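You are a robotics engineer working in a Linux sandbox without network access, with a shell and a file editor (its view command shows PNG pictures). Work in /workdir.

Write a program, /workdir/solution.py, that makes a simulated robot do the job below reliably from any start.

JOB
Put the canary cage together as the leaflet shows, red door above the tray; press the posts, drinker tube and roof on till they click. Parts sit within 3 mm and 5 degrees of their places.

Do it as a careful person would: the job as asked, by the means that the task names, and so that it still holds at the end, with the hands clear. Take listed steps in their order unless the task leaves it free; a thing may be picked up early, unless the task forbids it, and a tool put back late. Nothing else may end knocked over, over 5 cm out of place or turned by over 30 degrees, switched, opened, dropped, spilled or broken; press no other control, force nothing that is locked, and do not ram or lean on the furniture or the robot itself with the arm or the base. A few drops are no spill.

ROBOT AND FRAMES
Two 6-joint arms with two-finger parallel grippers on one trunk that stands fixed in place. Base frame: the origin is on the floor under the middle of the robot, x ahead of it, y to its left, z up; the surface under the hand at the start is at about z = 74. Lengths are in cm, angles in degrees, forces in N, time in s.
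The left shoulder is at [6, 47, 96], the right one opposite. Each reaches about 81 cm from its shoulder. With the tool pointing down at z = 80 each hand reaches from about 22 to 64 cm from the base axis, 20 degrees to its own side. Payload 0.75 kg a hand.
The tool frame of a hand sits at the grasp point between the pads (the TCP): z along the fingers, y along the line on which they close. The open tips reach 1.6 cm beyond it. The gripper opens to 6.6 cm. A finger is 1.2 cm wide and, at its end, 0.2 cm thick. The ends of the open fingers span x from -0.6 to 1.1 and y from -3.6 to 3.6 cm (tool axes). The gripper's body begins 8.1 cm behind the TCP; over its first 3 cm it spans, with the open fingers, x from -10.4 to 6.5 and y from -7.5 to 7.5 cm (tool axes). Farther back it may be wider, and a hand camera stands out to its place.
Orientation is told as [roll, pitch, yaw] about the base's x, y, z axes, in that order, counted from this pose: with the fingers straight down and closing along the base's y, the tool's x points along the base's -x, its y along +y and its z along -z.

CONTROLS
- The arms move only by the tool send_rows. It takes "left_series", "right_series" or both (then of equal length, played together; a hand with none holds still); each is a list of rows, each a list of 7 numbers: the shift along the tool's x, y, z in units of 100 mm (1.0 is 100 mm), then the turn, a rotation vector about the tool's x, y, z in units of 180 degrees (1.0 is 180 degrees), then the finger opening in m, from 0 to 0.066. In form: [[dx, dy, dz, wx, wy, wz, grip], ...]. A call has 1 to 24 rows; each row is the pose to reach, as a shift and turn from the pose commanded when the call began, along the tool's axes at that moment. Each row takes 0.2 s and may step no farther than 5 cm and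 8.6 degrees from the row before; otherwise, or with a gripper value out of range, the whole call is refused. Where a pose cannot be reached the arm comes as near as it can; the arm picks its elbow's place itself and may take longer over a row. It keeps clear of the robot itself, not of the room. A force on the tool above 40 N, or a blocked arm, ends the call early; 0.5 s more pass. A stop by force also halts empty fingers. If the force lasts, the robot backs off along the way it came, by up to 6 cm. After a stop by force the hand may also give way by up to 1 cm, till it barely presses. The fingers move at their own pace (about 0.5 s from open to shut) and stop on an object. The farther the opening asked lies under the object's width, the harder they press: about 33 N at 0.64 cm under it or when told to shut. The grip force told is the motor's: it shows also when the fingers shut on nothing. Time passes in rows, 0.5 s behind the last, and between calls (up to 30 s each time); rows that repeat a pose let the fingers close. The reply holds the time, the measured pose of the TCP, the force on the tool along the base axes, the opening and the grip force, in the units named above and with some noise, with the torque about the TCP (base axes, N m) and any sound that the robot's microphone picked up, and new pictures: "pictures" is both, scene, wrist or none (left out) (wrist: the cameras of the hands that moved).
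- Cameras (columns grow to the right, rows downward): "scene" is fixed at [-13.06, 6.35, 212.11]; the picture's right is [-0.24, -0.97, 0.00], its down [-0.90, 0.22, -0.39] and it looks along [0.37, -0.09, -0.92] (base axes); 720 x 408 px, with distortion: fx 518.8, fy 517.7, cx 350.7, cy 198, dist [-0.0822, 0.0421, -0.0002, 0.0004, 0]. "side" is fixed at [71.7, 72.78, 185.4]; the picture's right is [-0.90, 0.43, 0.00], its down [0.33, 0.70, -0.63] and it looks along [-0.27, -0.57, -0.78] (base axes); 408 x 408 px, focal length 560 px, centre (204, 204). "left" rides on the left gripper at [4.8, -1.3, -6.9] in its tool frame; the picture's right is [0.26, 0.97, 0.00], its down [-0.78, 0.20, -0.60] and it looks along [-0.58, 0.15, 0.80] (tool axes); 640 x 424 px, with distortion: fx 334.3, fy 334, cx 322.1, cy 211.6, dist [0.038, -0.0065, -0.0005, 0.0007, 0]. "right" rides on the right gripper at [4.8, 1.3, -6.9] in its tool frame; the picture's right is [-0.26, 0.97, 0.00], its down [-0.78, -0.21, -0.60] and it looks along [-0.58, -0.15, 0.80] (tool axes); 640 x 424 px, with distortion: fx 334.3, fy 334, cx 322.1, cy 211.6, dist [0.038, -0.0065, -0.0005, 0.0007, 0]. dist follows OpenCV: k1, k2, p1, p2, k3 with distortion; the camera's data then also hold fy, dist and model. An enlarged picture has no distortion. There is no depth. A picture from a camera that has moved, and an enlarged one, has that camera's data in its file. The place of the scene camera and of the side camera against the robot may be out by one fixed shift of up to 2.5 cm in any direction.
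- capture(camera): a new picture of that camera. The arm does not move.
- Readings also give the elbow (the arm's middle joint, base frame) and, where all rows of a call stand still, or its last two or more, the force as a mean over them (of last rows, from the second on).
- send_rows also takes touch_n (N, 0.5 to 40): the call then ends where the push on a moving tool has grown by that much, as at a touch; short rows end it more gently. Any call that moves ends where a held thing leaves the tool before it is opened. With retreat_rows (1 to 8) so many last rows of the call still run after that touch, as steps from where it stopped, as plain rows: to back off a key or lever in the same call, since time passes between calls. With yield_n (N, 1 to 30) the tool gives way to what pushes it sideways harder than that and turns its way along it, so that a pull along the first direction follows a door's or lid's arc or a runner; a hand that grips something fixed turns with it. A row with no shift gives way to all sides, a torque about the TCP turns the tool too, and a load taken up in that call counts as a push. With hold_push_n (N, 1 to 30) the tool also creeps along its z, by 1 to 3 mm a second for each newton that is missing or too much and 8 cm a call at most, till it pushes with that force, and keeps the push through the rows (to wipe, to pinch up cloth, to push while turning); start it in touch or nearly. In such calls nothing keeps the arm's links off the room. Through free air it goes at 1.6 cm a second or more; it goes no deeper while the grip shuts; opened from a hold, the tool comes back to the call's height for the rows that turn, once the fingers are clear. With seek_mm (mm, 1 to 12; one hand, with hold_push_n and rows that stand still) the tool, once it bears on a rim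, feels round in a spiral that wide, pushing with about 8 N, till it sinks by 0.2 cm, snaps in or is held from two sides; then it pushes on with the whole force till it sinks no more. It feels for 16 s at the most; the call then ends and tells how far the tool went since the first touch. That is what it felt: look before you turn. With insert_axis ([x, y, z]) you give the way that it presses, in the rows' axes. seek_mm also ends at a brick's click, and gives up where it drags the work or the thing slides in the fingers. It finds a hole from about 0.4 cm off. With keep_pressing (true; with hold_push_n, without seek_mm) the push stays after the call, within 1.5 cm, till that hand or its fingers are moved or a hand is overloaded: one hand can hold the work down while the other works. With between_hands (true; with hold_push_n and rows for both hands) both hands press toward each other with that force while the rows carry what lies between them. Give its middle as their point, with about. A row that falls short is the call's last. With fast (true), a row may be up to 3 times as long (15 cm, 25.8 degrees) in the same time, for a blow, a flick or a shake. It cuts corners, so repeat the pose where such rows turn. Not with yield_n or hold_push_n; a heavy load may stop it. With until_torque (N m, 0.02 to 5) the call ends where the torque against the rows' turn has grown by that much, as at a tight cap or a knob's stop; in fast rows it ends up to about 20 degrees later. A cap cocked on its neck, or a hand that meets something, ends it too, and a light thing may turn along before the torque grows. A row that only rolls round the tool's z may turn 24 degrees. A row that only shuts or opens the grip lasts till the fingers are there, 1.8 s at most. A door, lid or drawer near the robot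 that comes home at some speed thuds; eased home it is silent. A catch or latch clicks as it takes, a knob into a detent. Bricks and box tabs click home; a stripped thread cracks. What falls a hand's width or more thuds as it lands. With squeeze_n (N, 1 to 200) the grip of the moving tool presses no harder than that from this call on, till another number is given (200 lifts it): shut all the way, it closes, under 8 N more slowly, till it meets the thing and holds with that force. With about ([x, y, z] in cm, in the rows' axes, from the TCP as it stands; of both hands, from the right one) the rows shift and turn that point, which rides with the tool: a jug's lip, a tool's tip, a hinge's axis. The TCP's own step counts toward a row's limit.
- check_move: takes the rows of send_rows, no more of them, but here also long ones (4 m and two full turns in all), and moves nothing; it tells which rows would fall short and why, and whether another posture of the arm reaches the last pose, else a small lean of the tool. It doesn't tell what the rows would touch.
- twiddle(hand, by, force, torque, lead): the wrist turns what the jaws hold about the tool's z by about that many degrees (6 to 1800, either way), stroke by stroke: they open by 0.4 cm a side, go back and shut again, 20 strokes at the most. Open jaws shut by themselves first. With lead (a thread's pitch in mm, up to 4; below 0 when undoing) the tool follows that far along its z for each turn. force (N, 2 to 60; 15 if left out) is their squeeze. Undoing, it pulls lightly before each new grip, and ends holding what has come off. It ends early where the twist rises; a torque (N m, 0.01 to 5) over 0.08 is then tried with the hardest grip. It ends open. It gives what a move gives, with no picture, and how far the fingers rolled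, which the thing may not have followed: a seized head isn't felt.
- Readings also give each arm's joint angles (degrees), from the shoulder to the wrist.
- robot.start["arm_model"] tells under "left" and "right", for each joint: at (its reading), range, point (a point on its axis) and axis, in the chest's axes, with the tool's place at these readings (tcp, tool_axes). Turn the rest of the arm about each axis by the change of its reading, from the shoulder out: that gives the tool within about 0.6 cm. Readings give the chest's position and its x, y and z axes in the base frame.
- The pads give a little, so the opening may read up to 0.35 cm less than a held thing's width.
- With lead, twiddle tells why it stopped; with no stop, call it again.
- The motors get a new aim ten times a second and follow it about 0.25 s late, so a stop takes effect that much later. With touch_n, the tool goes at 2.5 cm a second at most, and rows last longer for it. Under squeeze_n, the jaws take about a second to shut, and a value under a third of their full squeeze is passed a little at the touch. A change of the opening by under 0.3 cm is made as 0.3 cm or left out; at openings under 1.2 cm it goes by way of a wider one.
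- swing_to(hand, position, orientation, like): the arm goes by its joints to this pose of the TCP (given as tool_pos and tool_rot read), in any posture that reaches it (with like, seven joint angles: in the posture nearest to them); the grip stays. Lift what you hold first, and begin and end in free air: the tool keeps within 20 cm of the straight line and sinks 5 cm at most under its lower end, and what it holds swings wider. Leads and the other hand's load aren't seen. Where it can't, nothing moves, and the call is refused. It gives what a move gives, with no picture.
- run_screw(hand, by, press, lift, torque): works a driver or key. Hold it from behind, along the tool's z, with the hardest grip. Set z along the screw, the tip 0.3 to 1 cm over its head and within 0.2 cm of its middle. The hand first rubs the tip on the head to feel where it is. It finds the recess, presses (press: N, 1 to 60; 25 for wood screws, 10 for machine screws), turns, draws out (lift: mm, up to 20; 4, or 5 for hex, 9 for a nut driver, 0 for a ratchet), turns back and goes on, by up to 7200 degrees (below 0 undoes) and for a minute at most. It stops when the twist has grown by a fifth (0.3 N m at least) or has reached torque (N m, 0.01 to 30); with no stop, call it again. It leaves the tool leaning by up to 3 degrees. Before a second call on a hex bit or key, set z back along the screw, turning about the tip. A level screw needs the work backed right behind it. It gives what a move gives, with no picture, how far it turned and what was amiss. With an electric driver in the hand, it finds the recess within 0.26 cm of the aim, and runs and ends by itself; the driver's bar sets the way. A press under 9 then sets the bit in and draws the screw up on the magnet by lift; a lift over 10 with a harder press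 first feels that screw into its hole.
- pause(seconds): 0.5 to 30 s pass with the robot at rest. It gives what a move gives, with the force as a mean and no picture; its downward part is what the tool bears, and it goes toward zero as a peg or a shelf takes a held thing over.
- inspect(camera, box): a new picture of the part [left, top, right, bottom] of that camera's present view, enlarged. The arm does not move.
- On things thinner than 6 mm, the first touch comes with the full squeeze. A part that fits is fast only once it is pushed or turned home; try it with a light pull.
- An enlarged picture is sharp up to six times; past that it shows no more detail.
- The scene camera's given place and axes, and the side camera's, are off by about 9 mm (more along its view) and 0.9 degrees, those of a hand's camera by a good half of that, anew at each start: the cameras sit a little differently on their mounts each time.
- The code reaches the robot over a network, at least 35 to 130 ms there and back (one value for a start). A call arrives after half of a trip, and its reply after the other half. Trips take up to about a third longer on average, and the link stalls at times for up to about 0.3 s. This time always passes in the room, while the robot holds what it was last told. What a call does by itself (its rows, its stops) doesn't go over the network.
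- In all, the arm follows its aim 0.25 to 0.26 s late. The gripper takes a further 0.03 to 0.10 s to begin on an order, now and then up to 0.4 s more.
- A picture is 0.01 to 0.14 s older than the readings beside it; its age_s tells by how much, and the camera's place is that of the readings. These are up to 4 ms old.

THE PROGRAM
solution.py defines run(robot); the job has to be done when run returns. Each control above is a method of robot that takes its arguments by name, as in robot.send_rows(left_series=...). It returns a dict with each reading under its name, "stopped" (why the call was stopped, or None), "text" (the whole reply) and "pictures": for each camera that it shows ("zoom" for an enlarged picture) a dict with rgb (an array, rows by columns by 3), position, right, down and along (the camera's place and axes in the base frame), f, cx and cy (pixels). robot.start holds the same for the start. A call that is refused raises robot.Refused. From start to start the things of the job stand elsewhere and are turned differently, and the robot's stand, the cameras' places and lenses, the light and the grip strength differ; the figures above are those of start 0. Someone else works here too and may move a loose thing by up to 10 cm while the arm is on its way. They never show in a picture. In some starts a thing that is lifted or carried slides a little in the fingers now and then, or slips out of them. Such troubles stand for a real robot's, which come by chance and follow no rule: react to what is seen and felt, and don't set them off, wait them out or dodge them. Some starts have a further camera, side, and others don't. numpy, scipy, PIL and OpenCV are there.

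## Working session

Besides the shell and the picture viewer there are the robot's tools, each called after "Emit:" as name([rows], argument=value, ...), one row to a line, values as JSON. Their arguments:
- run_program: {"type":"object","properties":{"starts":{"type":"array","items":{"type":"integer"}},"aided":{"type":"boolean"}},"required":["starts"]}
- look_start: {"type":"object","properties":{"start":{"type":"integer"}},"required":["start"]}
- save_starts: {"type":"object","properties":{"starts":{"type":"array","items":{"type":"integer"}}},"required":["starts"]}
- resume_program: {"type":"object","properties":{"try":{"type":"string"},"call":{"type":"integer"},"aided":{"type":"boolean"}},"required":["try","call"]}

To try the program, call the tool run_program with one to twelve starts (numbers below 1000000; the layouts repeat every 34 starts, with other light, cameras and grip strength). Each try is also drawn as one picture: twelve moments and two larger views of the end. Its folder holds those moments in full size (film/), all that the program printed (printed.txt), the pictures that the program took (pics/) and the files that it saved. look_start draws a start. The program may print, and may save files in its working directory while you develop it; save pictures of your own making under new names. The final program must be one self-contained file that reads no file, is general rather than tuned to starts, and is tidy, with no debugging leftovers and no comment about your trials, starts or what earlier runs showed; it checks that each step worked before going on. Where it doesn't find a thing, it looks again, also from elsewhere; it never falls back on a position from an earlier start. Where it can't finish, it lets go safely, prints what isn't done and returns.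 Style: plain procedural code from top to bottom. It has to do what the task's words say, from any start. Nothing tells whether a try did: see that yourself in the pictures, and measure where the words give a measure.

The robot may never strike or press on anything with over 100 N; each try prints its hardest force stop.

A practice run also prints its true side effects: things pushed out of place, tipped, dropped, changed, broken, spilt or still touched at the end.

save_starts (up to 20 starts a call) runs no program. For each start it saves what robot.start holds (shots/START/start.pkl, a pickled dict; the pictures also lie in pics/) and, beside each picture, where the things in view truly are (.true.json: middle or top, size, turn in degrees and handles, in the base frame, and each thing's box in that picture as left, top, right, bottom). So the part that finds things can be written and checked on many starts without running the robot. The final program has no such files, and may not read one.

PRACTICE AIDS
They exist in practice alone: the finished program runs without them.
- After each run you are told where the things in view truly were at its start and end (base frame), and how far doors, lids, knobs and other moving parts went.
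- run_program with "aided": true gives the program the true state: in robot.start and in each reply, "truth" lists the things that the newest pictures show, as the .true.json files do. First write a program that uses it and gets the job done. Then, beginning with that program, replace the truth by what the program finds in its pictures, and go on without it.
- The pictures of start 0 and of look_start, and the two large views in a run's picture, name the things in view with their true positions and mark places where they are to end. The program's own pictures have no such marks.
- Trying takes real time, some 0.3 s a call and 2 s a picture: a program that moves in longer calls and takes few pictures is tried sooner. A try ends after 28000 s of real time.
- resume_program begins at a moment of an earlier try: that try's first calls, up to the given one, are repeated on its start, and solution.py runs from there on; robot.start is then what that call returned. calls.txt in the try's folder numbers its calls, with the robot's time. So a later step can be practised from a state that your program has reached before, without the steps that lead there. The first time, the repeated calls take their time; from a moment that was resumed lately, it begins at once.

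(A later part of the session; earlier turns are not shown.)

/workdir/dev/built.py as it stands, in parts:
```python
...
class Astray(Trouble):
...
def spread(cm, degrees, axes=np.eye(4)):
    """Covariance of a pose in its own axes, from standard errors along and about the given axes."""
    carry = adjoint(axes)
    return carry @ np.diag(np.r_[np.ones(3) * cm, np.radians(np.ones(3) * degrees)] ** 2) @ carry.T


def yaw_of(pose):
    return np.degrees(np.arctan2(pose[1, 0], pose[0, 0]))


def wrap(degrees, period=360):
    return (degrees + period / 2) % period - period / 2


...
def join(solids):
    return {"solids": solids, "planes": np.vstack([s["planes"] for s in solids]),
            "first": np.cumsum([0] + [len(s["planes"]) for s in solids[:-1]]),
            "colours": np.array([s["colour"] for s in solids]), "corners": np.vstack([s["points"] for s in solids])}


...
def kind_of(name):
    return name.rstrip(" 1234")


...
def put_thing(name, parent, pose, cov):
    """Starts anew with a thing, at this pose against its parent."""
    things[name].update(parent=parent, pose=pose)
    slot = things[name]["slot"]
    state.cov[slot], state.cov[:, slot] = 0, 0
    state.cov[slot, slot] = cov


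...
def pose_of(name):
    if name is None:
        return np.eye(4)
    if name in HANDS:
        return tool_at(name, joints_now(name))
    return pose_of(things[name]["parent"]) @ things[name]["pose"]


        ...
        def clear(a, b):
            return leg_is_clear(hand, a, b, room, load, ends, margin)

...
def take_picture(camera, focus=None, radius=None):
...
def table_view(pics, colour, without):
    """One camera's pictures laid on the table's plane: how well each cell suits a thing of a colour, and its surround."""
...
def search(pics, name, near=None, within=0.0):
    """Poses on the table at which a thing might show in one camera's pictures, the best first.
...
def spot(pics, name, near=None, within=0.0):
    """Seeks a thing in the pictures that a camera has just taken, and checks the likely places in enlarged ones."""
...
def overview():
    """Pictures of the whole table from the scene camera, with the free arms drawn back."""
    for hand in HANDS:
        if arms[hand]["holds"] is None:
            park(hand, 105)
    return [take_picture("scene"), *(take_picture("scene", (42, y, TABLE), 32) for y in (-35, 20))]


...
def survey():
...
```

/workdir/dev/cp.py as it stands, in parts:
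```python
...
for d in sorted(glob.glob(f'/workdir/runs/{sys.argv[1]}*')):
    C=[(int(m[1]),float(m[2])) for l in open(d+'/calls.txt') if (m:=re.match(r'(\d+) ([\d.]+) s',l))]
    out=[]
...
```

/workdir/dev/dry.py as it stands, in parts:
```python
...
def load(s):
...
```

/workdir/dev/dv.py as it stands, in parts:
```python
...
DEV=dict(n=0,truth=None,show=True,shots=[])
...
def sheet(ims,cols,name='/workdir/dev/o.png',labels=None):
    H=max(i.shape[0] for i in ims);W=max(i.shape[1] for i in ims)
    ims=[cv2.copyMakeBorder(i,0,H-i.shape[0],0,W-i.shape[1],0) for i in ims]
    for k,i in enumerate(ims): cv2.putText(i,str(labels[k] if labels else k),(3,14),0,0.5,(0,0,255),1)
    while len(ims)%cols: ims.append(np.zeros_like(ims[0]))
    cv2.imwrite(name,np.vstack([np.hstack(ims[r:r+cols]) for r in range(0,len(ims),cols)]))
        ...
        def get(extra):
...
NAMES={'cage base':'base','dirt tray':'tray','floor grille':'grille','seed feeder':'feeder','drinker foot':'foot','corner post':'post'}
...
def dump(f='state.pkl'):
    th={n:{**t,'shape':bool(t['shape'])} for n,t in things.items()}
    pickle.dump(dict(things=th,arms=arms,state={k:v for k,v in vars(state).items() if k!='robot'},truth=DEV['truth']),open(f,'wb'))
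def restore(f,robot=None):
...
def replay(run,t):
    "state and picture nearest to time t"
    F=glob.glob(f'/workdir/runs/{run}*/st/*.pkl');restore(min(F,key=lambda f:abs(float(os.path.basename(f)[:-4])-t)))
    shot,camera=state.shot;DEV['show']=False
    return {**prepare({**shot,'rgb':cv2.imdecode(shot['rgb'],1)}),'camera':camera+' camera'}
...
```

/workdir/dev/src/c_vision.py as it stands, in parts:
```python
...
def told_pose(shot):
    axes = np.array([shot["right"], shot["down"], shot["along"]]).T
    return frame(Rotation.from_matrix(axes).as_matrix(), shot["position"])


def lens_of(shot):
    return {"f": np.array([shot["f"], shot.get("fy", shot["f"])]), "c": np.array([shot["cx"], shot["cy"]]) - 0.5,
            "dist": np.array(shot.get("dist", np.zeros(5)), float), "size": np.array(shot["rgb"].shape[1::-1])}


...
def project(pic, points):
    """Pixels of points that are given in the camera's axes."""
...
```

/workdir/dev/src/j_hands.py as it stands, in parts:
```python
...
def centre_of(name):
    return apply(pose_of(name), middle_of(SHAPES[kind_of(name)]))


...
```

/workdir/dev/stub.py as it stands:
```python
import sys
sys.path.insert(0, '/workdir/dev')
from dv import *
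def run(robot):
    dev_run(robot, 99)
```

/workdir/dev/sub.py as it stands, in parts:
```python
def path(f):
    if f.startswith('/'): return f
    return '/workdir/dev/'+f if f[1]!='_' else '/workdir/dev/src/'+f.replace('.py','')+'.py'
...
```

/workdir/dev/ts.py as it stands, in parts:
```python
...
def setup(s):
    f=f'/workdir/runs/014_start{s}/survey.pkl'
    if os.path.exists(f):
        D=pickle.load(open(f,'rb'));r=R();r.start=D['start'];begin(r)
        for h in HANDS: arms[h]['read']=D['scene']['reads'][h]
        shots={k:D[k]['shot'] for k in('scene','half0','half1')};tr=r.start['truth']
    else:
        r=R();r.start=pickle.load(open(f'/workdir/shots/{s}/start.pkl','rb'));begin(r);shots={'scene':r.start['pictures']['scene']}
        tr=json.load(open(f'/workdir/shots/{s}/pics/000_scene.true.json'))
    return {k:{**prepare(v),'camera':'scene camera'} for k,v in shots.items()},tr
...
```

Emit:
run_program(starts=[100,101,103,104,105,106,107,108,109,110,111,112], aided=true)

```text
start 100: the program ran to its end; ended at 17 s after 23 calls; force stops 0; side effects: none; picture: runs/028_start100/film.png
truly, at the start (base frame, cm): cage base middle [40.5, -1.0, 76.3], turned -83.0 degrees; dirt tray middle [29.8, 26.6, 75.0], turned -91.0 degrees; floor grille middle [27.4, -27.0, 75.1], turned -84.0 degrees; door panel middle [48.7, 32.7, 81.5], turned -91.0 degrees; clip panel middle [51.8, 32.6, 81.5], turned 89.0 degrees; end panel middle [43.1, 40.0, 81.5], turned -91.0 degrees; end panel middle [42.8, 25.6, 81.5], turned -91.0 degrees; perch middle [40.6, -23.5, 75.8], turned 1.0 degrees; perch middle [44.2, -23.4, 75.8], turned 1.0 degrees; cuttlebone middle [43.5, -49.3, 77.5], turned -11.0 degrees; seed feeder middle [34.2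, -50.0, 76.0], turned 171.0 degrees; seed feeder middle [43.6, -41.4, 76.0], turned 135.0 degrees; drinker foot middle [69.0, 24.5, 76.1], turned -89.0 degrees; corner post middle [60.7, 7.3, 83.0], turned -96.0 degrees; corner post middle [60.1, 2.3, 83.0], turned -96.0 degrees; corner post middle [59.6, -2.6, 83.0], turned -96.0 degrees
truly, at the end (base frame, cm): cage base middle [40.5, -1.0, 76.3], turned -83.0 degrees; dirt tray middle [29.8, 26.6, 75.0], turned -91.0 degrees; floor grille middle [27.4, -27.0, 75.1], turned -84.0 degrees; door panel middle [48.7, 32.7, 81.5], turned -91.0 degrees; clip panel middle [51.8, 32.6, 81.5], turned 89.0 degrees; end panel middle [43.1, 40.0, 81.5], turned -91.0 degrees; end panel middle [42.8, 25.6, 81.5], turned -91.0 degrees; perch middle [40.6, -23.5, 75.8], turned 1.0 degrees; perch middle [44.2, -23.4, 75.8], turned 1.0 degrees; cuttlebone middle [43.5, -49.3, 77.5], turned -11.0 degrees; seed feeder middle [34.2, -50.0, 76.0], turned 171.0 degrees; seed feeder middle [43.6, -41.4, 76.0], turned 135.0 degrees; drinker foot middle [69.0, 24.5, 76.1], turned -89.0 degrees; corner post middle [60.7, 7.3, 83.0], turned -96.0 degrees; corner post middle [60.1, 2.3, 83.0], turned -96.0 degrees; corner post middle [59.6, -2.6, 83.0], turned -96.0 degrees
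17

start 101: the program ran to its end; ended at 16 s after 25 calls; force stops 0; side effects: none; picture: runs/028_start101/film.png
truly, at the start (base frame, cm): cage base middle [51.2, -1.8, 76.3], turned -89.0 degrees; dirt tray middle [38.3, 32.1, 75.0], turned -76.0 degrees; floor grille middle [32.9, -29.1, 75.1], turned -100.0 degrees; door panel middle [58.3, 26.4, 81.5], turned -92.0 degrees; clip panel middle [61.4, 26.3, 81.5], turned 88.0 degrees; end panel middle [52.7, 33.8, 81.5], turned -92.0 degrees; end panel middle [52.3, 19.4, 81.5], turned -92.0 degrees; perch middle [42.7, -28.5, 75.8], turned 0.0 degrees; perch middle [46.3, -28.5, 75.8], turned 0.0 degrees; cuttlebone middle [39.9, -15.3, 77.5], turned 162.0 degrees; seed feeder middle [39.5, -51.8, 76.0], turned 150.0 degrees; seed feeder middle [62.2, -50.2, 76.0], turned 39.0 degrees; drinker foot middle [40.9, 14.5, 76.1], turned 39.0 degrees; corner post middle [63.0, 2.5, 83.0], turned -90.0 degrees; corner post middle [63.0, -2.5, 83.0], turned -90.0 degrees; corner post middle [63.0, -7.5, 83.0], turned -90.0 degrees
truly, at the end (base frame, cm): cage base middle [51.2, -1.8, 76.3], turned -89.0 degrees; dirt tray middle [38.3, 32.1, 75.0], turned -76.0 degrees; floor grille middle [32.9, -29.1, 75.1], turned -100.0 degrees; door panel middle [58.3, 26.4, 81.5], turned -92.0 degrees; clip panel middle [61.4, 26.3, 81.5], turned 88.0 degrees; end panel middle [52.7, 33.8, 81.5], turned -92.0 degrees; end panel middle [52.3, 19.4, 81.5], turned -92.0 degrees; perch middle [42.7, -28.5, 75.8], turned 0.0 degrees; perch middle [46.3, -28.5, 75.8], turned 0.0 degrees; cuttlebone middle [39.9, -15.3, 77.5], turned 162.0 degrees; seed feeder middle [39.5, -51.8, 76.0], turned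 150.0 degrees; seed feeder middle [62.2, -50.2, 76.0], turned 39.0 degrees; drinker foot middle [40.9, 14.5, 76.1], turned 39.0 degrees; corner post middle [63.0, 2.5, 83.0], turned -90.0 degrees; corner post middle [63.0, -2.5, 83.0], turned -90.0 degrees; corner post middle [63.0, -7.5, 83.0], turned -90.0 degrees
19

start 103: the program ran to its end; ended at 16 s after 23 calls; force stops 0; side effects: none; picture: runs/028_start103/film.png
truly, at the start (base frame, cm): cage base middle [45.5, -13.0, 76.3], turned -94.0 degrees; dirt tray middle [34.9, 25.3, 75.0], turned -102.0 degrees; floor grille middle [29.3, -32.1, 75.1], turned -87.0 degrees; door panel middle [58.8, 19.4, 81.5], turned -107.0 degrees; clip panel middle [61.7, 18.5, 81.5], turned 73.0 degrees; end panel middle [55.4, 28.0, 81.5], turned -107.0 degrees; end panel middle [51.1, 14.2, 81.5], turned -107.0 degrees; perch middle [37.9, -34.0, 75.8], turned 0.0 degrees; perch middle [41.5, -34.0, 75.8], turned 0.0 degrees; cuttlebone middle [26.8, -54.9, 77.5], turned -144.0 degrees; seed feeder middle [25.0, -48.7, 76.0], turned -63.0 degrees; seed feeder middle [41.8, -57.6, 76.0], turned 11.0 degrees; drinker foot middle [32.1, -10.7, 76.1], turned -178.0 degrees; corner post middle [60.0, -1.4, 83.0], turned -98.0 degrees; corner post middle [59.3, -6.4, 83.0], turned -98.0 degrees; corner post middle [58.6, -11.3, 83.0], turned -98.0 degrees
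truly, at the end (base frame, cm): cage base middle [45.5, -13.0, 76.3], turned -94.0 degrees; dirt tray middle [34.9, 25.3, 75.0], turned -102.0 degrees; floor grille middle [29.3, -32.1, 75.1], turned -87.0 degrees; door panel middle [58.8, 19.4, 81.5], turned -107.0 degrees; clip panel middle [61.7, 18.5, 81.5], turned 73.0 degrees; end panel middle [55.4, 28.0, 81.5], turned -107.0 degrees; end panel middle [51.1, 14.2, 81.5], turned -107.0 degrees; perch middle [37.9, -34.0, 75.8], turned 0.0 degrees; perch middle [41.5, -34.0, 75.8], turned 0.0 degrees; cuttlebone middle [26.8, -54.9, 77.5], turned -144.0 degrees; seed feeder middle [25.0, -48.7, 76.0], turned -63.0 degrees; seed feeder middle [41.8, -57.6, 76.0], turned 11.0 degrees; drinker foot middle [32.1, -10.7, 76.1], turned -178.0 degrees; corner post middle [60.0, -1.4, 83.0], turned -98.0 degrees; corner post middle [59.3, -6.4, 83.0], turned -98.0 degrees; corner post middle [58.6, -11.3, 83.0], turned -98.0 degrees
17

start 104: the program ran to its end; ended at 15 s after 23 calls; force stops 0; side effects: none; picture: runs/028_start104/film.png
truly, at the start (base frame, cm): cage base middle [43.9, -6.4, 76.3], turned 95.0 degrees; dirt tray middle [38.9, 21.3, 75.0], turned -98.0 degrees; floor grille middle [28.1, -40.6, 75.1], turned -88.0 degrees; door panel middle [61.9, 21.7, 81.5], turned -86.0 degrees; clip panel middle [65.0, 21.9, 81.5], turned 94.0 degrees; end panel middle [55.7, 28.5, 81.5], turned -86.0 degrees; end panel middle [56.7, 14.1, 81.5], turned -86.0 degrees; perch middle [37.9, -35.3, 75.8], turned 3.0 degrees; perch middle [41.5, -35.1, 75.8], turned 3.0 degrees; cuttlebone middle [40.7, -23.9, 77.5], turned 125.0 degrees; seed feeder middle [30.0, -55.0, 76.0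], turned -19.0 degrees; seed feeder middle [45.4, -56.0, 76.0], turned -109.0 degrees; drinker foot middle [24.5, 1.9, 76.1], turned -27.0 degrees; corner post middle [57.4, -3.5, 83.0], turned -94.0 degrees; corner post middle [57.0, -8.5, 83.0], turned -94.0 degrees; corner post middle [56.6, -13.5, 83.0], turned -94.0 degrees
truly, at the end (base frame, cm): cage base middle [43.9, -6.4, 76.3], turned 95.0 degrees; dirt tray middle [38.9, 21.3, 75.0], turned -98.0 degrees; floor grille middle [28.1, -40.6, 75.1], turned -88.0 degrees; door panel middle [61.9, 21.7, 81.5], turned -86.0 degrees; clip panel middle [65.0, 21.9, 81.5], turned 94.0 degrees; end panel middle [55.7, 28.5, 81.5], turned -86.0 degrees; end panel middle [56.7, 14.1, 81.5], turned -86.0 degrees; perch middle [37.9, -35.3, 75.8], turned 3.0 degrees; perch middle [41.5, -35.1, 75.8], turned 3.0 degrees; cuttlebone middle [40.7, -23.9, 77.5], turned 125.0 degrees; seed feeder middle [30.0, -55.0, 76.0], turned -19.0 degrees; seed feeder middle [45.4, -56.0, 76.0], turned -109.0 degrees; drinker foot middle [24.5, 1.9, 76.1], turned -27.0 degrees; corner post middle [57.4, -3.5, 83.0], turned -94.0 degrees; corner post middle [57.0, -8.5, 83.0], turned -94.0 degrees; corner post middle [56.6, -13.5, 83.0], turned -94.0 degrees
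17

start 105: the program ran to its end; ended at 17 s after 23 calls; force stops 0; side effects: none; picture: runs/028_start105/film.png
truly, at the start (base frame, cm): cage base middle [40.8, -7.1, 76.3], turned 83.0 degrees; dirt tray middle [25.0, 21.1, 75.0], turned -92.0 degrees; floor grille middle [22.9, -21.9, 75.1], turned -84.0 degrees; door panel middle [52.4, 24.6, 81.5], turned -66.0 degrees; clip panel middle [55.2, 25.9, 81.5], turned 114.0 degrees; end panel middle [44.2, 28.8, 81.5], turned -66.0 degrees; end panel middle [50.1, 15.7, 81.5], turned -66.0 degrees; perch middle [32.0, -31.8, 75.8], turned 2.0 degrees; perch middle [35.6, -31.7, 75.8], turned 2.0 degrees; cuttlebone middle [42.6, -51.2, 77.5], turned -85.0 degrees; seed feeder middle [24.4, -39.4, 76.0], turned 25.0 degrees; seed feeder middle [25.0, -56.2, 76.0], turned -96.0 degrees; drinker foot middle [24.3, -2.8, 76.1], turned -14.0 degrees; corner post middle [56.3, 1.1, 83.0], turned -96.0 degrees; corner post middle [55.8, -3.9, 83.0], turned -96.0 degrees; corner post middle [55.3, -8.9, 83.0], turned -96.0 degrees
truly, at the end (base frame, cm): cage base middle [40.8, -7.1, 76.3], turned 83.0 degrees; dirt tray middle [25.0, 21.1, 75.0], turned -92.0 degrees; floor grille middle [22.9, -21.9, 75.1], turned -84.0 degrees; door panel middle [52.4, 24.6, 81.5], turned -66.0 degrees; clip panel middle [55.2, 25.9, 81.5], turned 114.0 degrees; end panel middle [44.2, 28.8, 81.5], turned -66.0 degrees; end panel middle [50.1, 15.7, 81.5], turned -66.0 degrees; perch middle [32.0, -31.8, 75.8], turned 2.0 degrees; perch middle [35.6, -31.7, 75.8], turned 2.0 degrees; cuttlebone middle [42.6, -51.2, 77.5], turned -85.0 degrees; seed feeder middle [24.4, -39.4, 76.0], turned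 25.0 degrees; seed feeder middle [25.0, -56.2, 76.0], turned -96.0 degrees; drinker foot middle [24.3, -2.8, 76.1], turned -14.0 degrees; corner post middle [56.3, 1.1, 83.0], turned -96.0 degrees; corner post middle [55.8, -3.9, 83.0], turned -96.0 degrees; corner post middle [55.3, -8.9, 83.0], turned -96.0 degrees
17

start 106: the program ran to its end; ended at 16 s after 24 calls; force stops 0; side effects: none; picture: runs/028_start106/film.png
truly, at the start (base frame, cm): cage base middle [47.1, 2.5, 76.3], turned -172.0 degrees; dirt tray middle [35.9, 27.7, 75.0], turned -97.0 degrees; floor grille middle [34.0, -26.7, 75.1], turned -89.0 degrees; door panel middle [55.4, 32.6, 81.5], turned -96.0 degrees; clip panel middle [58.5, 32.3, 81.5], turned 84.0 degrees; end panel middle [50.4, 40.3, 81.5], turned -96.0 degrees; end panel middle [49.0, 26.0, 81.5], turned -96.0 degrees; perch middle [42.5, -21.2, 75.8], turned 2.0 degrees; perch middle [46.1, -21.0, 75.8], turned 2.0 degrees; cuttlebone middle [41.9, -44.0, 77.5], turned -170.0 degrees; seed feeder middle [44.0, -52.5, 76.0], turned -104.0 degrees; seed feeder middle [45.2, -38.6, 76.0], turned 9.0 degrees; drinker foot middle [30.5, -12.0, 76.1], turned -68.0 degrees; corner post middle [64.5, 3.0, 83.0], turned -81.0 degrees; corner post middle [65.3, -2.0, 83.0], turned -81.0 degrees; corner post middle [66.1, -6.9, 83.0], turned -81.0 degrees
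truly, at the end (base frame, cm): cage base middle [47.1, 2.5, 76.3], turned -172.0 degrees; dirt tray middle [35.9, 27.7, 75.0], turned -97.0 degrees; floor grille middle [34.0, -26.7, 75.1], turned -89.0 degrees; door panel middle [55.4, 32.6, 81.5], turned -96.0 degrees; clip panel middle [58.5, 32.3, 81.5], turned 84.0 degrees; end panel middle [50.4, 40.3, 81.5], turned -96.0 degrees; end panel middle [49.0, 26.0, 81.5], turned -96.0 degrees; perch middle [42.5, -21.2, 75.8], turned 2.0 degrees; perch middle [46.1, -21.0, 75.8], turned 2.0 degrees; cuttlebone middle [41.9, -44.0, 77.5], turned -170.0 degrees; seed feeder middle [44.0, -52.5, 76.0], turned -104.0 degrees; seed feeder middle [45.2, -38.6, 76.0], turned 9.0 degrees; drinker foot middle [30.5, -12.0, 76.1], turned -68.0 degrees; corner post middle [64.5, 3.0, 83.0], turned -81.0 degrees; corner post middle [65.3, -2.0, 83.0], turned -81.0 degrees; corner post middle [66.1, -6.9, 83.0], turned -81.0 degrees
18

start 107: the program ran to its end; ended at 16 s after 24 calls; force stops 0; side effects: none; picture: runs/028_start107/film.png
truly, at the start (base frame, cm): cage base middle [45.2, -2.8, 76.3], turned -94.0 degrees; dirt tray middle [33.7, 36.3, 75.0], turned -92.0 degrees; floor grille middle [28.4, -27.0, 75.1], turned -90.0 degrees; door panel middle [54.3, 27.7, 81.5], turned -101.0 degrees; clip panel middle [57.3, 27.2, 81.5], turned 79.0 degrees; end panel middle [49.9, 35.9, 81.5], turned -101.0 degrees; end panel middle [47.3, 21.7, 81.5], turned -101.0 degrees; perch middle [37.7, -23.5, 75.8], turned 0.0 degrees; perch middle [41.3, -23.5, 75.8], turned 0.0 degrees; cuttlebone middle [28.3, 3.0, 77.5], turned 16.0 degrees; seed feeder middle [41.4, -54.9, 76.0], turned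 -54.0 degrees; seed feeder middle [28.6, -44.1, 76.0], turned 86.0 degrees; drinker foot middle [34.8, 20.0, 76.1], turned 99.0 degrees; corner post middle [61.0, 3.6, 83.0], turned -99.0 degrees; corner post middle [60.2, -1.4, 83.0], turned -99.0 degrees; corner post middle [59.4, -6.3, 83.0], turned -99.0 degrees
truly, at the end (base frame, cm): cage base middle [45.2, -2.8, 76.3], turned -94.0 degrees; dirt tray middle [33.7, 36.3, 75.0], turned -92.0 degrees; floor grille middle [28.4, -27.0, 75.1], turned -90.0 degrees; door panel middle [54.3, 27.7, 81.5], turned -101.0 degrees; clip panel middle [57.3, 27.2, 81.5], turned 79.0 degrees; end panel middle [49.9, 35.9, 81.5], turned -101.0 degrees; end panel middle [47.3, 21.7, 81.5], turned -101.0 degrees; perch middle [37.7, -23.5, 75.8], turned 0.0 degrees; perch middle [41.3, -23.5, 75.8], turned 0.0 degrees; cuttlebone middle [28.3, 3.0, 77.5], turned 16.0 degrees; seed feeder middle [41.4, -54.9, 76.0], turned -54.0 degrees; seed feeder middle [28.6, -44.1, 76.0], turned 86.0 degrees; drinker foot middle [34.8, 20.0, 76.1], turned 99.0 degrees; corner post middle [61.0, 3.6, 83.0], turned -99.0 degrees; corner post middle [60.2, -1.4, 83.0], turned -99.0 degrees; corner post middle [59.4, -6.3, 83.0], turned -99.0 degrees
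18

start 108: the program ran to its end; ended at 15 s after 23 calls; force stops 0; side effects: none; picture: runs/028_start108/film.png
truly, at the start (base frame, cm): cage base middle [45.4, -8.1, 76.3], turned -92.0 degrees; dirt tray middle [35.8, 18.7, 75.0], turned -91.0 degrees; floor grille middle [27.2, -31.8, 75.1], turned -92.0 degrees; door panel middle [60.1, 27.4, 81.5], turned -61.0 degrees; clip panel middle [62.8, 28.9, 81.5], turned 119.0 degrees; end panel middle [51.6, 30.9, 81.5], turned -61.0 degrees; end panel middle [58.5, 18.3, 81.5], turned -61.0 degrees; perch middle [37.3, -29.3, 75.8], turned 1.0 degrees; perch middle [40.9, -29.2, 75.8], turned 1.0 degrees; cuttlebone middle [44.6, -51.7, 77.5], turned 101.0 degrees; seed feeder middle [37.3, -60.0, 76.0], turned -139.0 degrees; seed feeder middle [51.2, -53.6, 76.0], turned -42.0 degrees; drinker foot middle [26.8, -0.8, 76.1], turned 55.0 degrees; corner post middle [57.6, 6.2, 83.0], turned -81.0 degrees; corner post middle [58.4, 1.3, 83.0], turned -81.0 degrees; corner post middle [59.1, -3.6, 83.0], turned -81.0 degrees
truly, at the end (base frame, cm): cage base middle [45.4, -8.1, 76.3], turned -92.0 degrees; dirt tray middle [35.8, 18.7, 75.0], turned -91.0 degrees; floor grille middle [27.2, -31.8, 75.1], turned -92.0 degrees; door panel middle [60.1, 27.4, 81.5], turned -61.0 degrees; clip panel middle [62.8, 28.9, 81.5], turned 119.0 degrees; end panel middle [51.6, 30.9, 81.5], turned -61.0 degrees; end panel middle [58.5, 18.3, 81.5], turned -61.0 degrees; perch middle [37.3, -29.3, 75.8], turned 1.0 degrees; perch middle [40.9, -29.2, 75.8], turned 1.0 degrees; cuttlebone middle [44.6, -51.7, 77.5], turned 101.0 degrees; seed feeder middle [37.3, -60.0, 76.0], turned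 -139.0 degrees; seed feeder middle [51.2, -53.6, 76.0], turned -42.0 degrees; drinker foot middle [26.8, -0.8, 76.1], turned 55.0 degrees; corner post middle [57.6, 6.2, 83.0], turned -81.0 degrees; corner post middle [58.4, 1.3, 83.0], turned -81.0 degrees; corner post middle [59.1, -3.6, 83.0], turned -81.0 degrees
17

start 109: the program ran to its end; ended at 16 s after 21 calls; force stops 0; side effects: none; picture: runs/028_start109/film.png
truly, at the start (base frame, cm): cage base middle [45.7, -2.2, 76.3], turned -96.0 degrees; dirt tray middle [35.5, 33.8, 75.0], turned -91.0 degrees; floor grille middle [34.2, -28.1, 75.1], turned -90.0 degrees; door panel middle [54.0, 28.8, 81.5], turned -93.0 degrees; clip panel middle [57.1, 28.6, 81.5], turned 87.0 degrees; end panel middle [48.7, 36.3, 81.5], turned -93.0 degrees; end panel middle [47.9, 21.9, 81.5], turned -93.0 degrees; perch middle [42.4, -23.7, 75.8], turned 1.0 degrees; perch middle [46.0, -23.7, 75.8], turned 1.0 degrees; cuttlebone middle [51.4, -44.0, 77.5], turned 83.0 degrees; seed feeder middle [40.0, -42.8, 76.0], turned -166.0 degrees; seed feeder middle [40.5, -55.6, 76.0], turned 35.0 degrees; drinker foot middle [31.8, 13.9, 76.1], turned -106.0 degrees; corner post middle [58.9, 10.1, 83.0], turned -82.0 degrees; corner post middle [59.6, 5.2, 83.0], turned -82.0 degrees; corner post middle [60.3, 0.2, 83.0], turned -82.0 degrees
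truly, at the end (base frame, cm): cage base middle [45.7, -2.2, 76.3], turned -96.0 degrees; dirt tray middle [35.5, 33.8, 75.0], turned -91.0 degrees; floor grille middle [34.2, -28.1, 75.1], turned -90.0 degrees; door panel middle [54.0, 28.8, 81.5], turned -93.0 degrees; clip panel middle [57.1, 28.6, 81.5], turned 87.0 degrees; end panel middle [48.7, 36.3, 81.5], turned -93.0 degrees; end panel middle [47.9, 21.9, 81.5], turned -93.0 degrees; perch middle [42.4, -23.7, 75.8], turned 1.0 degrees; perch middle [46.0, -23.7, 75.8], turned 1.0 degrees; cuttlebone middle [51.4, -44.0, 77.5], turned 83.0 degrees; seed feeder middle [40.0, -42.8, 76.0], turned -166.0 degrees; seed feeder middle [40.5, -55.6, 76.0], turned 35.0 degrees; drinker foot middle [31.8, 13.9, 76.1], turned -106.0 degrees; corner post middle [58.9, 10.1, 83.0], turned -82.0 degrees; corner post middle [59.6, 5.2, 83.0], turned -82.0 degrees; corner post middle [60.3, 0.2, 83.0], turned -82.0 degrees
15

start 110: the program ran to its end; ended at 16 s after 24 calls; force stops 0; side effects: none; picture: runs/028_start110/film.png
truly, at the start (base frame, cm): cage base middle [45.7, -11.7, 76.3], turned 94.0 degrees; dirt tray middle [31.5, 16.9, 75.0], turned 90.0 degrees; floor grille middle [28.5, -33.9, 75.1], turned -91.0 degrees; door panel middle [52.4, 22.6, 81.5], turned -100.0 degrees; clip panel middle [55.4, 22.0, 81.5], turned 80.0 degrees; end panel middle [48.0, 30.6, 81.5], turned -100.0 degrees; end panel middle [45.5, 16.4, 81.5], turned -100.0 degrees; perch middle [37.6, -32.6, 75.8], turned 1.0 degrees; perch middle [41.2, -32.6, 75.8], turned 1.0 degrees; cuttlebone middle [36.0, -56.0, 77.5], turned -136.0 degrees; seed feeder middle [29.9, -63.2, 76.0],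 turned -179.0 degrees; seed feeder middle [36.5, -49.7, 76.0], turned -90.0 degrees; drinker foot middle [30.3, -14.0, 76.1], turned -67.0 degrees; corner post middle [59.5, -1.8, 83.0], turned -85.0 degrees; corner post middle [59.9, -6.8, 83.0], turned -85.0 degrees; corner post middle [60.4, -11.7, 83.0], turned -85.0 degrees
truly, at the end (base frame, cm): cage base middle [45.7, -11.7, 76.3], turned 94.0 degrees; dirt tray middle [31.5, 16.9, 75.0], turned 90.0 degrees; floor grille middle [28.5, -33.9, 75.1], turned -91.0 degrees; door panel middle [52.4, 22.6, 81.5], turned -100.0 degrees; clip panel middle [55.4, 22.0, 81.5], turned 80.0 degrees; end panel middle [48.0, 30.6, 81.5], turned -100.0 degrees; end panel middle [45.5, 16.4, 81.5], turned -100.0 degrees; perch middle [37.6, -32.6, 75.8], turned 1.0 degrees; perch middle [41.2, -32.6, 75.8], turned 1.0 degrees; cuttlebone middle [36.0, -56.0, 77.5], turned -136.0 degrees; seed feeder middle [29.9, -63.2, 76.0], turned -179.0 degrees; seed feeder middle [36.5, -49.7, 76.0], turned -90.0 degrees; drinker foot middle [30.3, -14.0, 76.1], turned -67.0 degrees; corner post middle [59.5, -1.8, 83.0], turned -85.0 degrees; corner post middle [59.9, -6.8, 83.0], turned -85.0 degrees; corner post middle [60.4, -11.7, 83.0], turned -85.0 degrees
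18

start 111: the program ran to its end; ended at 17 s after 25 calls; force stops 0; side effects: none; picture: runs/028_start111/film.png
truly, at the start (base frame, cm): cage base middle [51.3, -0.5, 76.3], turned -91.0 degrees; dirt tray middle [35.8, 27.3, 75.0], turned -104.0 degrees; floor grille middle [33.4, -22.9, 75.1], turned -86.0 degrees; door panel middle [57.2, 33.3, 81.5], turned -84.0 degrees; clip panel middle [60.2, 33.6, 81.5], turned 96.0 degrees; end panel middle [50.7, 39.9, 81.5], turned -84.0 degrees; end panel middle [52.1, 25.6, 81.5], turned -84.0 degrees; perch middle [43.5, -24.2, 75.8], turned -3.0 degrees; perch middle [47.1, -24.4, 75.8], turned -3.0 degrees; cuttlebone middle [42.9, -47.9, 77.5], turned 174.0 degrees; seed feeder middle [36.2, -38.2, 76.0], turned 101.0 degrees; seed feeder middle [52.7, -47.2, 76.0], turned -49.0 degrees; drinker foot middle [36.1, 8.4, 76.1], turned -168.0 degrees; corner post middle [65.0, 1.3, 83.0], turned -88.0 degrees; corner post middle [65.2, -3.7, 83.0], turned -88.0 degrees; corner post middle [65.4, -8.6, 83.0], turned -88.0 degrees
truly, at the end (base frame, cm): cage base middle [51.3, -0.5, 76.3], turned -91.0 degrees; dirt tray middle [35.8, 27.3, 75.0], turned -104.0 degrees; floor grille middle [33.4, -22.9, 75.1], turned -86.0 degrees; door panel middle [57.2, 33.3, 81.5], turned -84.0 degrees; clip panel middle [60.2, 33.6, 81.5], turned 96.0 degrees; end panel middle [50.7, 39.9, 81.5], turned -84.0 degrees; end panel middle [52.1, 25.6, 81.5], turned -84.0 degrees; perch middle [43.5, -24.2, 75.8], turned -3.0 degrees; perch middle [47.1, -24.4, 75.8], turned -3.0 degrees; cuttlebone middle [42.9, -47.9, 77.5], turned 174.0 degrees; seed feeder middle [36.2, -38.2, 76.0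], turned 101.0 degrees; seed feeder middle [52.7, -47.2, 76.0], turned -49.0 degrees; drinker foot middle [36.1, 8.4, 76.1], turned -168.0 degrees; corner post middle [65.0, 1.3, 83.0], turned -88.0 degrees; corner post middle [65.2, -3.7, 83.0], turned -88.0 degrees; corner post middle [65.4, -8.6, 83.0], turned -88.0 degrees
19

start 112: the program ran to its end; ended at 15 s after 24 calls; force stops 0; side effects: none; picture: runs/028_start112/film.png
truly, at the start (base frame, cm): cage base middle [50.8, -8.6, 76.3], turned -95.0 degrees; dirt tray middle [37.3, 17.3, 75.0], turned -86.0 degrees; floor grille middle [33.9, -33.6, 75.1], turned -91.0 degrees; door panel middle [57.0, 21.2, 81.5], turned -82.0 degrees; clip panel middle [60.0, 21.6, 81.5], turned 98.0 degrees; end panel middle [50.3, 27.5, 81.5], turned -82.0 degrees; end panel middle [52.3, 13.3, 81.5], turned -82.0 degrees; perch middle [42.5, -36.1, 75.8], turned 0.0 degrees; perch middle [46.1, -36.1, 75.8], turned 0.0 degrees; cuttlebone middle [44.3, -23.7, 77.5], turned -172.0 degrees; seed feeder middle [32.0, -50.5, 76.0], turned 158.0 degrees; seed feeder middle [40.3, -58.2, 76.0], turned -161.0 degrees; drinker foot middle [38.4, 0.0, 76.1], turned 162.0 degrees; corner post middle [63.1, -3.3, 83.0], turned -88.0 degrees; corner post middle [63.2, -8.3, 83.0], turned -88.0 degrees; corner post middle [63.4, -13.3, 83.0], turned -88.0 degrees
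truly, at the end (base frame, cm): cage base middle [50.8, -8.6, 76.3], turned -95.0 degrees; dirt tray middle [37.3, 17.3, 75.0], turned -86.0 degrees; floor grille middle [33.9, -33.6, 75.1], turned -91.0 degrees; door panel middle [57.0, 21.2, 81.5], turned -82.0 degrees; clip panel middle [60.0, 21.6, 81.5], turned 98.0 degrees; end panel middle [50.3, 27.5, 81.5], turned -82.0 degrees; end panel middle [52.3, 13.3, 81.5], turned -82.0 degrees; perch middle [42.5, -36.1, 75.8], turned 0.0 degrees; perch middle [46.1, -36.1, 75.8], turned 0.0 degrees; cuttlebone middle [44.3, -23.7, 77.5], turned -172.0 degrees; seed feeder middle [32.0, -50.5, 76.0], turned 158.0 degrees; seed feeder middle [40.3, -58.2, 76.0], turned -161.0 degrees; drinker foot middle [38.4, 0.0, 76.1], turned 162.0 degrees; corner post middle [63.1, -3.3, 83.0], turned -88.0 degrees; corner post middle [63.2, -8.3, 83.0], turned -88.0 degrees; corner post middle [63.4, -13.3, 83.0], turned -88.0 degrees
18
```

```bash
cd /workdir/dev; cp stub.py ../solution.py; cat dry.py | head -70; python - <<'E'
import pickle
d=pickle.load(open('lay/22.pkl','rb'));print(type(d),list(d)[:20] if isinstance(d,dict) else d)
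E
```

```text
"kinematic dry run of the whole job with a perfect robot and no pictures"
import dv,traceback
from dv import *
class Fake:
    class Refused(Exception): pass
    def __init__(s): s.t=0;s.q={h:arms[h]['read'].copy() for h in HANDS};s.w={h:6.6 for h in HANDS};s.next=0
    def reply(s):
        r={'t':s.t,'stopped':None,'text':'heard: snap'}
        for h in HANDS:
            p=tool_at(h,s.q[h])@DOWN;sg=np.where([1,0,0,1,0,1],-1 if h=='left' else 1,1)
            r.update({h+'_tool_pos':p[:3,3],h+'_tool_rot':Rotation.from_matrix(p[:3,:3]).as_euler('xyz',degrees=True),h+'_joint angles':np.insert(s.q[h]*sg,2,0),h+'_gripper_width':s.w[h],h+'_ft_force':[0,0,0]})
        return r
    def swing_to(s,**k): return s.reply()
def follow(hand,path,free=True,press=None,hold=0,**o):
    r=state.robot;r.q[hand]=path[-1]-arms[hand]['offset'];arms[hand]['flex']*=0;r.t+=.2*len(path)+.8;r.w[hand]=arms[hand]['span'] if arms[hand]['holds'] else arms[hand]['grip'];note(r.reply());return True
def set_grip(hand,width,rows=3,**o):
    r=state.robot;r.w[hand]=sys._getframe(1).f_locals['width'] if width==0 else width;arms[hand]['grip']=width;r.t+=1.5;note(r.reply())
def measure(names,*a,**k): return {n:[True] for n in names}
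dv.check_table=lambda:None;dv.follow=follow;dv.set_grip=set_grip;dv.measure=measure;dv.sight=lambda *a,**k:True;dv.take_picture=lambda *a,**k:None;dv.checkpoint=lambda t:None
def distance_to(name,points): return plan_of(name).query(points[:,:2])[0].min()
def truth_of(s):
    tr=[]
    for cam in('scene','side','left','right'):
        f=f'/workdir/shots/{s}/pics/000_{cam}.true.json'
        if os.path.exists(f):
            t2=json.load(open(f));t2=t2 if isinstance(t2,list) else t2['things']
            tr+=[t for t in t2 if not any(t['name']==u['name'] and norm(np.subtract(t['centre'],u['centre']))<.5 for u in tr)]
    return tr
def load(s):
    F=sorted(glob.glob(f'/workdir/runs/02[6-9]_start{s}/cp/*_s1.pkl')+glob.glob(f'/workdir/runs/0[3-9]?_start{s}/cp/*_s1.pkl'))
    if F:
        restore(F[-1]);state.robot=Fake();note(state.robot.reply())
        top=(state.table>0).astype('u1');cells=np.vstack([np.argwhere(top),*(cells_of(apply(pose_of(n),things[n]['shape']['corners'])) for n in loose(things))])
        state.table=cv2.distanceTransform(cv2.fillConvexPoly(top,cv2.convexHull(cells[:,::-1].astype('i4')),1),cv2.DIST_L2,5)*CELL
        return
    st=pickle.load(open(f'/workdir/shots/{s}/start.pkl','rb'));begin(SimpleNamespace(start=st));pic={**prepare(st['pictures']['scene']),'camera':'scene camera'}
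    seen={n:search([pic],n) for n in('roof','tube')};map_table([pic]);TB=state.table,state.clutter
    restore(glob.glob('/workdir/runs/017_start0/cp/*')[0]);tr=truth_of(s);by=lambda n:[t for t in tr if t['name']==n];cov=spread(.1,.5)
    rng=np.random.default_rng(s)
    for h in HANDS: arms[h]['offset']=rng.normal(size=6)*[1,.5,.5,2,2,2]
    def put(n,t): put_thing(n,None,shift(*t['centre'])@turn('z',t['yaw'])@shift(*-middle_of(SHAPES[kind_of(n)])),cov)
    for n,k in(('base','cage base'),('tray','dirt tray'),('grille','floor grille'),('cuttlebone','cuttlebone'),('foot','drinker foot')): put(n,by(k)[0])
    for i,t in enumerate(by('seed feeder')): put(f'feeder {i+1}',t)
    d=by('door panel')[0];put_thing('panel rack',None,shift(*d['centre'][:2],74)@turn('z',d['yaw'])@shift(0,-.7,0),cov)
    p=by('perch');put_thing('perch rack',None,shift(*np.mean([t['centre'][:2] for t in p],0),74)@turn('z',p[0]['yaw']),cov)
    p=by('corner post');a,b=np.array(p[0]['centre']),np.array(p[1]['centre']);u=(b-a)/norm(b-a)
    put_thing('post rack',None,shift(*(a+7.5*u)[:2],74)@turn('z',np.degrees(np.arctan2(u[1],u[0]))-90),cov)
    for r in RACKED:
        for n,pl in RACKED[r].items(): put_thing(n,r,pl,cov)
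    F=glob.glob(f'/workdir/runs/*_start{s}/cp/*_s1.pkl');known={}
    if F: D=pickle.load(open(F[0],'rb'));known={n:D['things'][n]['pose'] for n in('roof','tube')}
    for n,lo,hi in(('roof',(50,-45),(58,-30)),('tube',(by('floor grille')[0]['centre'][0]-4,-15),(by('floor grille')[0]['centre'][0]+4,12))):
        if n in known: put_thing(n,None,known[n],cov);continue
        best=[];cand=[P for P in seen[n] if P[0,3]<66 and abs(P[1,3])<65][:2]
        for k in range(150):
            things[n]['pose']=P=cand[k] if k<len(cand) else shift(*rng.uniform(lo,hi),74)@turn('z',rng.uniform(0,360) if n=='tube' else rng.normal(-90,8))@rests_of(n)[0]
            pts=apply(P,SHAPES[n]['cloud']);dd=min(distance_to(o,pts) for o in loose(things) if o!=n);best.append((min(dd,3.5)+9*(k<len(cand) and dd>1),-len(best),P))
            if dd>3.5 or best[-1][0]>9: break
        things[n]['pose']=max(best)[2]
    top=(TB[0]>0).astype('u1');cells=np.vstack([np.argwhere(top),*(cells_of(apply(pose_of(n),things[n]['shape']['corners'])) for n in loose(things))])
    state.table=cv2.distanceTransform(cv2.fillConvexPoly(top,cv2.convexHull(cells[:,::-1].astype('i4')),1),cv2.DIST_L2,5)*CELL;state.clutter=np.zeros((0,3))
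    state.robot=Fake();note(state.robot.reply());state.site=site_for_cage();state.keep_free=apply(state.site,FLOOR_PLAN);state.done=1
if __name__=='__main__':
    out=sys.stdout;os.makedirs('dry',exist_ok=True)
    for s in map(int,sys.argv[1].split(',')):
        sys.stdout=open(f'dry/{s}.txt','w',buffering=1);t0=time.process_time();load(s);fails=[]
        for k in range(1,len(STEPS)):
            log('STEP',k,STEPS[k],'cpu %.0f'%(time.process_time()-t0));dump(f'dry/{s}_{k}.pkl')
            try: do_step(STEPS[k])
            except Exception as e: dump(f'dry/{s}_f.pkl');traceback.print_exc(file=sys.stdout);fails.append(f'{k} {STEPS[k]}: {e}');break
<class 'dict'> ['base', 'roof', 'tray', 'panel rack', 'end panel 1', 'end panel 2', 'door panel', 'clip panel', 'feeder 1', 'feeder 2', 'foot', 'perch rack', 'perch 1', 'perch 2', 'tube', 'cuttlebone', 'truth', 'clutter']
```

```bash
cd /workdir/dev; cat ../runs/027_start22/pics/010_zoom.json | head -c 700; echo; head -14 ../runs/027_start22/calls.txt | cut -c1-150; cat > sv.py <<'E'
"sv.py [runs regex]: the survey offline, from stored scene pictures"
import dv,re
from dv import *
class Scene:
    def __init__(s,first,zooms): s.first,s.zooms=first,sorted(zooms,key=lambda z:z['f'])
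    def capture(s,camera): return {'pictures':{'scene':s.first}}
    def inspect(s,camera,box):
        L=lens_of(s.first);K=np.array([[L['f'][0],0,L['c'][0]],[0,L['f'][1],L['c'][1]],[0,0,1]])
        c=cv2.undistortPoints(np.array([[[(box[0]+box[2])/2,(box[1]+box[3])/2]]]),K,L['dist'])[0,0]
        f=L['f'][0]*720/(box[2]-box[0]);out={'f':f,'cx':360-c[0]*f,'cy':204-c[1]*f}
        u,v=np.meshgrid(np.arange(720),np.arange(408));rays=np.stack([(u+.5-out['cx'])/f,(v+.5-out['cy'])/f,u*0+1],-1);im=None
        for z in [s.first]+s.zooms:
            l=lens_of(z);px=project(l,rays).astype('f4');ok=(px>0).all(2)&(px<l['size']-1).all(2)
            if im is not None and not ok.any(): continue
            src=z['rgb'] if z['f']<1.3*f else cv2.GaussianBlur(z['rgb'],(0,0),.35*z['f']/f)
            w=cv2.remap(src,px[...,0],px[...,1],cv2.INTER_CUBIC)
            if im is None: im=w
            else: im[ok]=w[ok]
            if abs(z['f']/f-1)<.05 and ok.mean()>.93: break
        return {'pictures':{'zoom':{**out,'rgb':im}}}
def load(d):
    if os.path.exists(d+'/survey.pkl'):
        restore(d+'/survey.pkl');S=[{**s,'rgb':cv2.imdecode(s['rgb'],1)} for s in state.shots];state.robot=Scene(S[0],S[1:]);tr=DEV['truth']
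    else:
        F=sorted(glob.glob(d+'/pics/*.png'));k=[i for i,f in enumerate(F) if f.endswith('_scene.png')][1];S=[]
        eye=json.load(open(F[k][:-3]+'json'))
        calls=[l.split() for l in open(d+'/calls.txt')]
        for f in F[k:]:
            j=json.load(open(f[:-3]+'json'))
            if norm(np.subtract(j['position'],eye['position']))>1: break
            S.append({**j,'rgb':cv2.imread(f)[:,:,::-1].copy()})
        restore(sorted(glob.glob(d+'/st/*.pkl'))[0]);tr=DEV['truth']
        for n in list(things):
            if 'camera' not in n: del things[n]
        things['scene camera']['pose']=told_pose(S[0]);put_thing('scene camera',None,told_pose(S[0]),spread(1.2,1))
        state.robot=Scene(S[0],S[1:])
    DEV['show']=False;DEV['truth']=tr;dv.park=lambda *a:None
    return tr
def runs(pat='.'): return [d for d in sorted(glob.glob('/workdir/runs/0[2-9]*')) if d.split('/')[-1]>='026' and re.search(pat,d) and (os.path.exists(d+'/survey.pkl') or glob.glob(d+'/st/0001*.pkl'))]
if __name__=='__main__':
    lines=[];dv.log=lambda *a:lines.append(a)
    for d in runs(sys.argv[1] if len(sys.argv)>1 else '.'):
        lines.clear();t0=time.process_time();tr=load(d);missing=survey();s=int(d.split('start')[1])
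        shares=' '.join('%s%s'%(a[2][:2]+a[2][-2:],a[3]) for a in lines if a[0]=='spot' and (len(a[3])!=1 or a[3][0]<.55))
        bad=[]
        for t in tr:
            k=NAMES.get(t['name'],t['name']);c=[n for n in things if kind_of(n)==k]
            if c:
                n=min(c,key=lambda n:norm(centre_of(n)-t['centre']));e=norm(centre_of(n)-t['centre']);a=abs(wrap(yaw_of(pose_of(n))-t['yaw'],{'post':90,'grille':180,'cuttlebone':180,'perch':180,'end panel':180,'base':180}.get(k,360)))
                if e>3.5 or a>12: bad.append('%s %.0f/%.0f'%(n,e,a))
        print(d.split('/')[-1],'L%d'%(s%34),'eye',pose_of('scene camera')[:3,3].round(),'missing',missing,'BAD' if bad else '',bad or '',shares,'tube',pose_of('tube')[:2,3].round() if 'tube' in things else '','roof',pose_of('roof')[:2,3].round() if 'roof' in things else '','%.0fs'%(time.process_time()-t0),flush=True)
        dump('sv/%s.pkl'%d.split('/')[-1])
E
mkdir -p sv; (python sv.py '028_' > o1.txt 2>&1 &) ; timeout 560 python sv.py '02[67]_' > o2.txt 2>&1; cat o1.txt o2.txt | cut -c1-220
```

```text
{"position": [71.9, 2.82, 182.67], "right": [0.103, 0.9947, 0.0], "down": [0.9446, -0.0978, -0.3134], "along": [-0.3117, 0.0323, -0.9496], "f": 688.3, "cx": 506.2, "cy": 146.0, "age_s": 0.053}
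1 0.9 s swing_to
2 3.5 s send_rows
3 4.3 s swing_to
4 7.8 s send_rows
5 10.8 s send_rows
6 13.8 s send_rows
7 13.9 s capture
8 14.1 s inspect
9 14.2 s inspect
10 15.5 s inspect
11 17.4 s inspect
12 21.8 s inspect
13 35.2 s inspect
14 39.0 s inspect
028_start100 L32 eye [  4. -26. 211.] missing []   pack[0.15, 0.65] tube [23. -7.] roof [ 56. -31.] 48s
028_start101 L33 eye [ 24. -25. 184.] missing []    tube [30. -8.] roof [ 56. -33.] 44s
028_start103 L1 eye [ -9.   3. 211.] missing []    tube [ 22. -14.] roof [ 53. -41.] 39s
028_start104 L2 eye [-12.   1. 212.] missing []    tube [ 29. -17.] roof [ 53. -36.] 42s
028_start105 L3 eye [ 15.   8. 180.] missing []    tube [24.  6.] roof [ 50. -36.] 42s
028_start106 L4 eye [ 11. -23. 217.] missing []    tube [33. -5.] roof [ 60. -32.] 41s
028_start107 L5 eye [ -3. -33. 214.] missing []    tube [26. -8.] roof [ 53. -37.] 40s
028_start108 L6 eye [ 20. -18. 187.] missing []    tube [ 35. -17.] roof [ 52. -35.] 40s
028_start109 L7 eye [ 14. -55. 212.] missing []    tube [31. -5.] roof [ 57. -28.] 39s
028_start110 L8 eye [ -3.  16. 212.] missing []    tube [27. -2.] roof [ 55. -44.] 38s
028_start111 L9 eye [ 24. -23. 182.] missing []    tube [33. -7.] roof [ 57. -30.] 37s
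028_start112 L10 eye [  7. -26. 211.] missing []    tube [ 28. -13.] roof [ 56. -44.] 37s
026_start0 L0 eye [-13.   6. 210.] missing []    tube [18. -2.] roof [ 49. -37.] 41s
026_start1 L1 eye [ 22. -27. 184.] missing []    tube [ 24. -15.] roof [ 55. -42.] 40s
026_start2 L2 eye [ 15. -20. 183.] missing [] BAD ['feeder 2 3/180']  tube [ 28. -19.] roof [ 52. -38.] 38s
026_start4 L4 eye [ 26. -13. 183.] missing []    tube [33. -4.] roof [ 60. -32.] 40s
026_start5 L5 eye [ 15. -17. 185.] missing []    tube [26. -7.] roof [ 53. -36.] 43s
026_start6 L6 eye [  2. -11. 195.] missing []    tube [ 35. -16.] roof [ 53. -35.] 44s
027_start0 L0 eye [-13.   6. 210.] missing []    tube [18. -2.] roof [ 49. -37.] 38s
027_start1 L1 eye [ 22. -27. 184.] missing []    tube [ 24. -15.] roof [ 55. -42.] 39s
027_start13 L13 eye [ 41.  -7. 185.] missing ['post rack']   pock[] pack[0.1, 0.47, 0.13, 0.1] cune[0.54] tube [51. 14.] roof [ 50. -30.] 51s
027_start15 L15 eye [ -4.   4. 214.] missing []    tube [27. -3.] roof [ 55. -46.] 34s
027_start18 L18 eye [  3. -28. 219.] missing []    tube [ 24. -17.] roof [ 55. -41.] 31s
027_start22 L22 eye [ 72.   3. 183.] missing ['post rack']   pock[] tray[0.24, 0.73] tube[0.39, 0.39, 0.27, 0.27] tube [60.  5.] roof [ 48. -24.] 38s
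027_start25 L25 eye [ -3. -46. 213.] missing []    tube [ 39. -15.] roof [ 63. -54.] 32s
027_start27 L27 eye [ 15.  -6. 184.] missing [] BAD ['feeder 1 2/179']  tube [41.  2.] roof [ 48. -38.] 27s
```

```bash
cd /workdir/dev; pgrep -af "sv.py" | head; tail -3 o2.txt | cut -c1-220; cat > t.py <<'E'
from sv import *
ims=[]
for r in ('027_start13','027_start22','027_start32'):
    load('/workdir/runs/'+r);pics=overview()
    for n in ('base','roof'): spot(pics,n)
    v=table_view(pics,GREEN,());w=table_view(pics,PINE,())
    a=np.dstack([(w[0]+1)*127,(v[0]+1)*127,(v[1]+1)*100]).clip(0,255).astype('u1')[90:200,150:330]
    ims.append(cv2.resize(a,None,fx=3,fy=3,interpolation=cv2.INTER_NEAREST))
    tr=[t['centre'] for t in DEV['truth'] if t['name']=='corner post'] or [(54,7,78)]
    p=take_picture('scene',np.mean(tr,0),16);ims.append(cv2.resize(p['rgb'][:,:,::-1].astype('u1'),(540,330)))
sheet(ims,2)
E
python t.py
```

```text
027_start22 L22 eye [ 72.   3. 183.] missing ['post rack']   pock[] tray[0.24, 0.73] tube[0.39, 0.39, 0.27, 0.27] tube [60.  5.] roof [ 48. -24.] 38s
027_start25 L25 eye [ -3. -46. 213.] missing []    tube [ 39. -15.] roof [ 63. -54.] 32s
027_start27 L27 eye [ 15.  -6. 184.] missing [] BAD ['feeder 1 2/179']  tube [41.  2.] roof [ 48. -38.] 27s
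   0.0 spot scene base [0.88]
   0.0   sight scene camera base: share 0.82 d2 2.0 [-0.   -0.05  1.67  0.33  0.36  0.  ]
   0.0    votes base [110.16   0.  ]
   0.0 spot scene roof [0.82]
   0.0   sight scene camera roof: share 0.82 d2 1.3 [ 0.    0.    0.03 -0.63 -0.32 -0.01]
   0.0 spot scene base [0.86]
   0.0   sight scene camera base: share 0.86 d2 0.6 [ 0.    0.05  0.62 -0.68 -0.18  0.01]
   0.0    votes base [263.92   0.  ]
   0.0 spot scene roof [0.79]
   0.0   sight scene camera roof: share 0.79 d2 0.2 [ 0.01 -0.01 -0.02  0.1   0.17 -0.02]
   0.0 spot scene base [0.76]
   0.0   sight scene camera base: share 0.82 d2 4.2 [-0.24 -0.14  2.56  0.43 -0.79  0.05]
   0.0    votes base [ 0.   84.58]
   0.0 spot scene roof [0.88]
   0.0   sight scene camera roof: share 0.87 d2 0.4 [-0.01  0.   -0.15 -0.21 -0.09  0.01]
```

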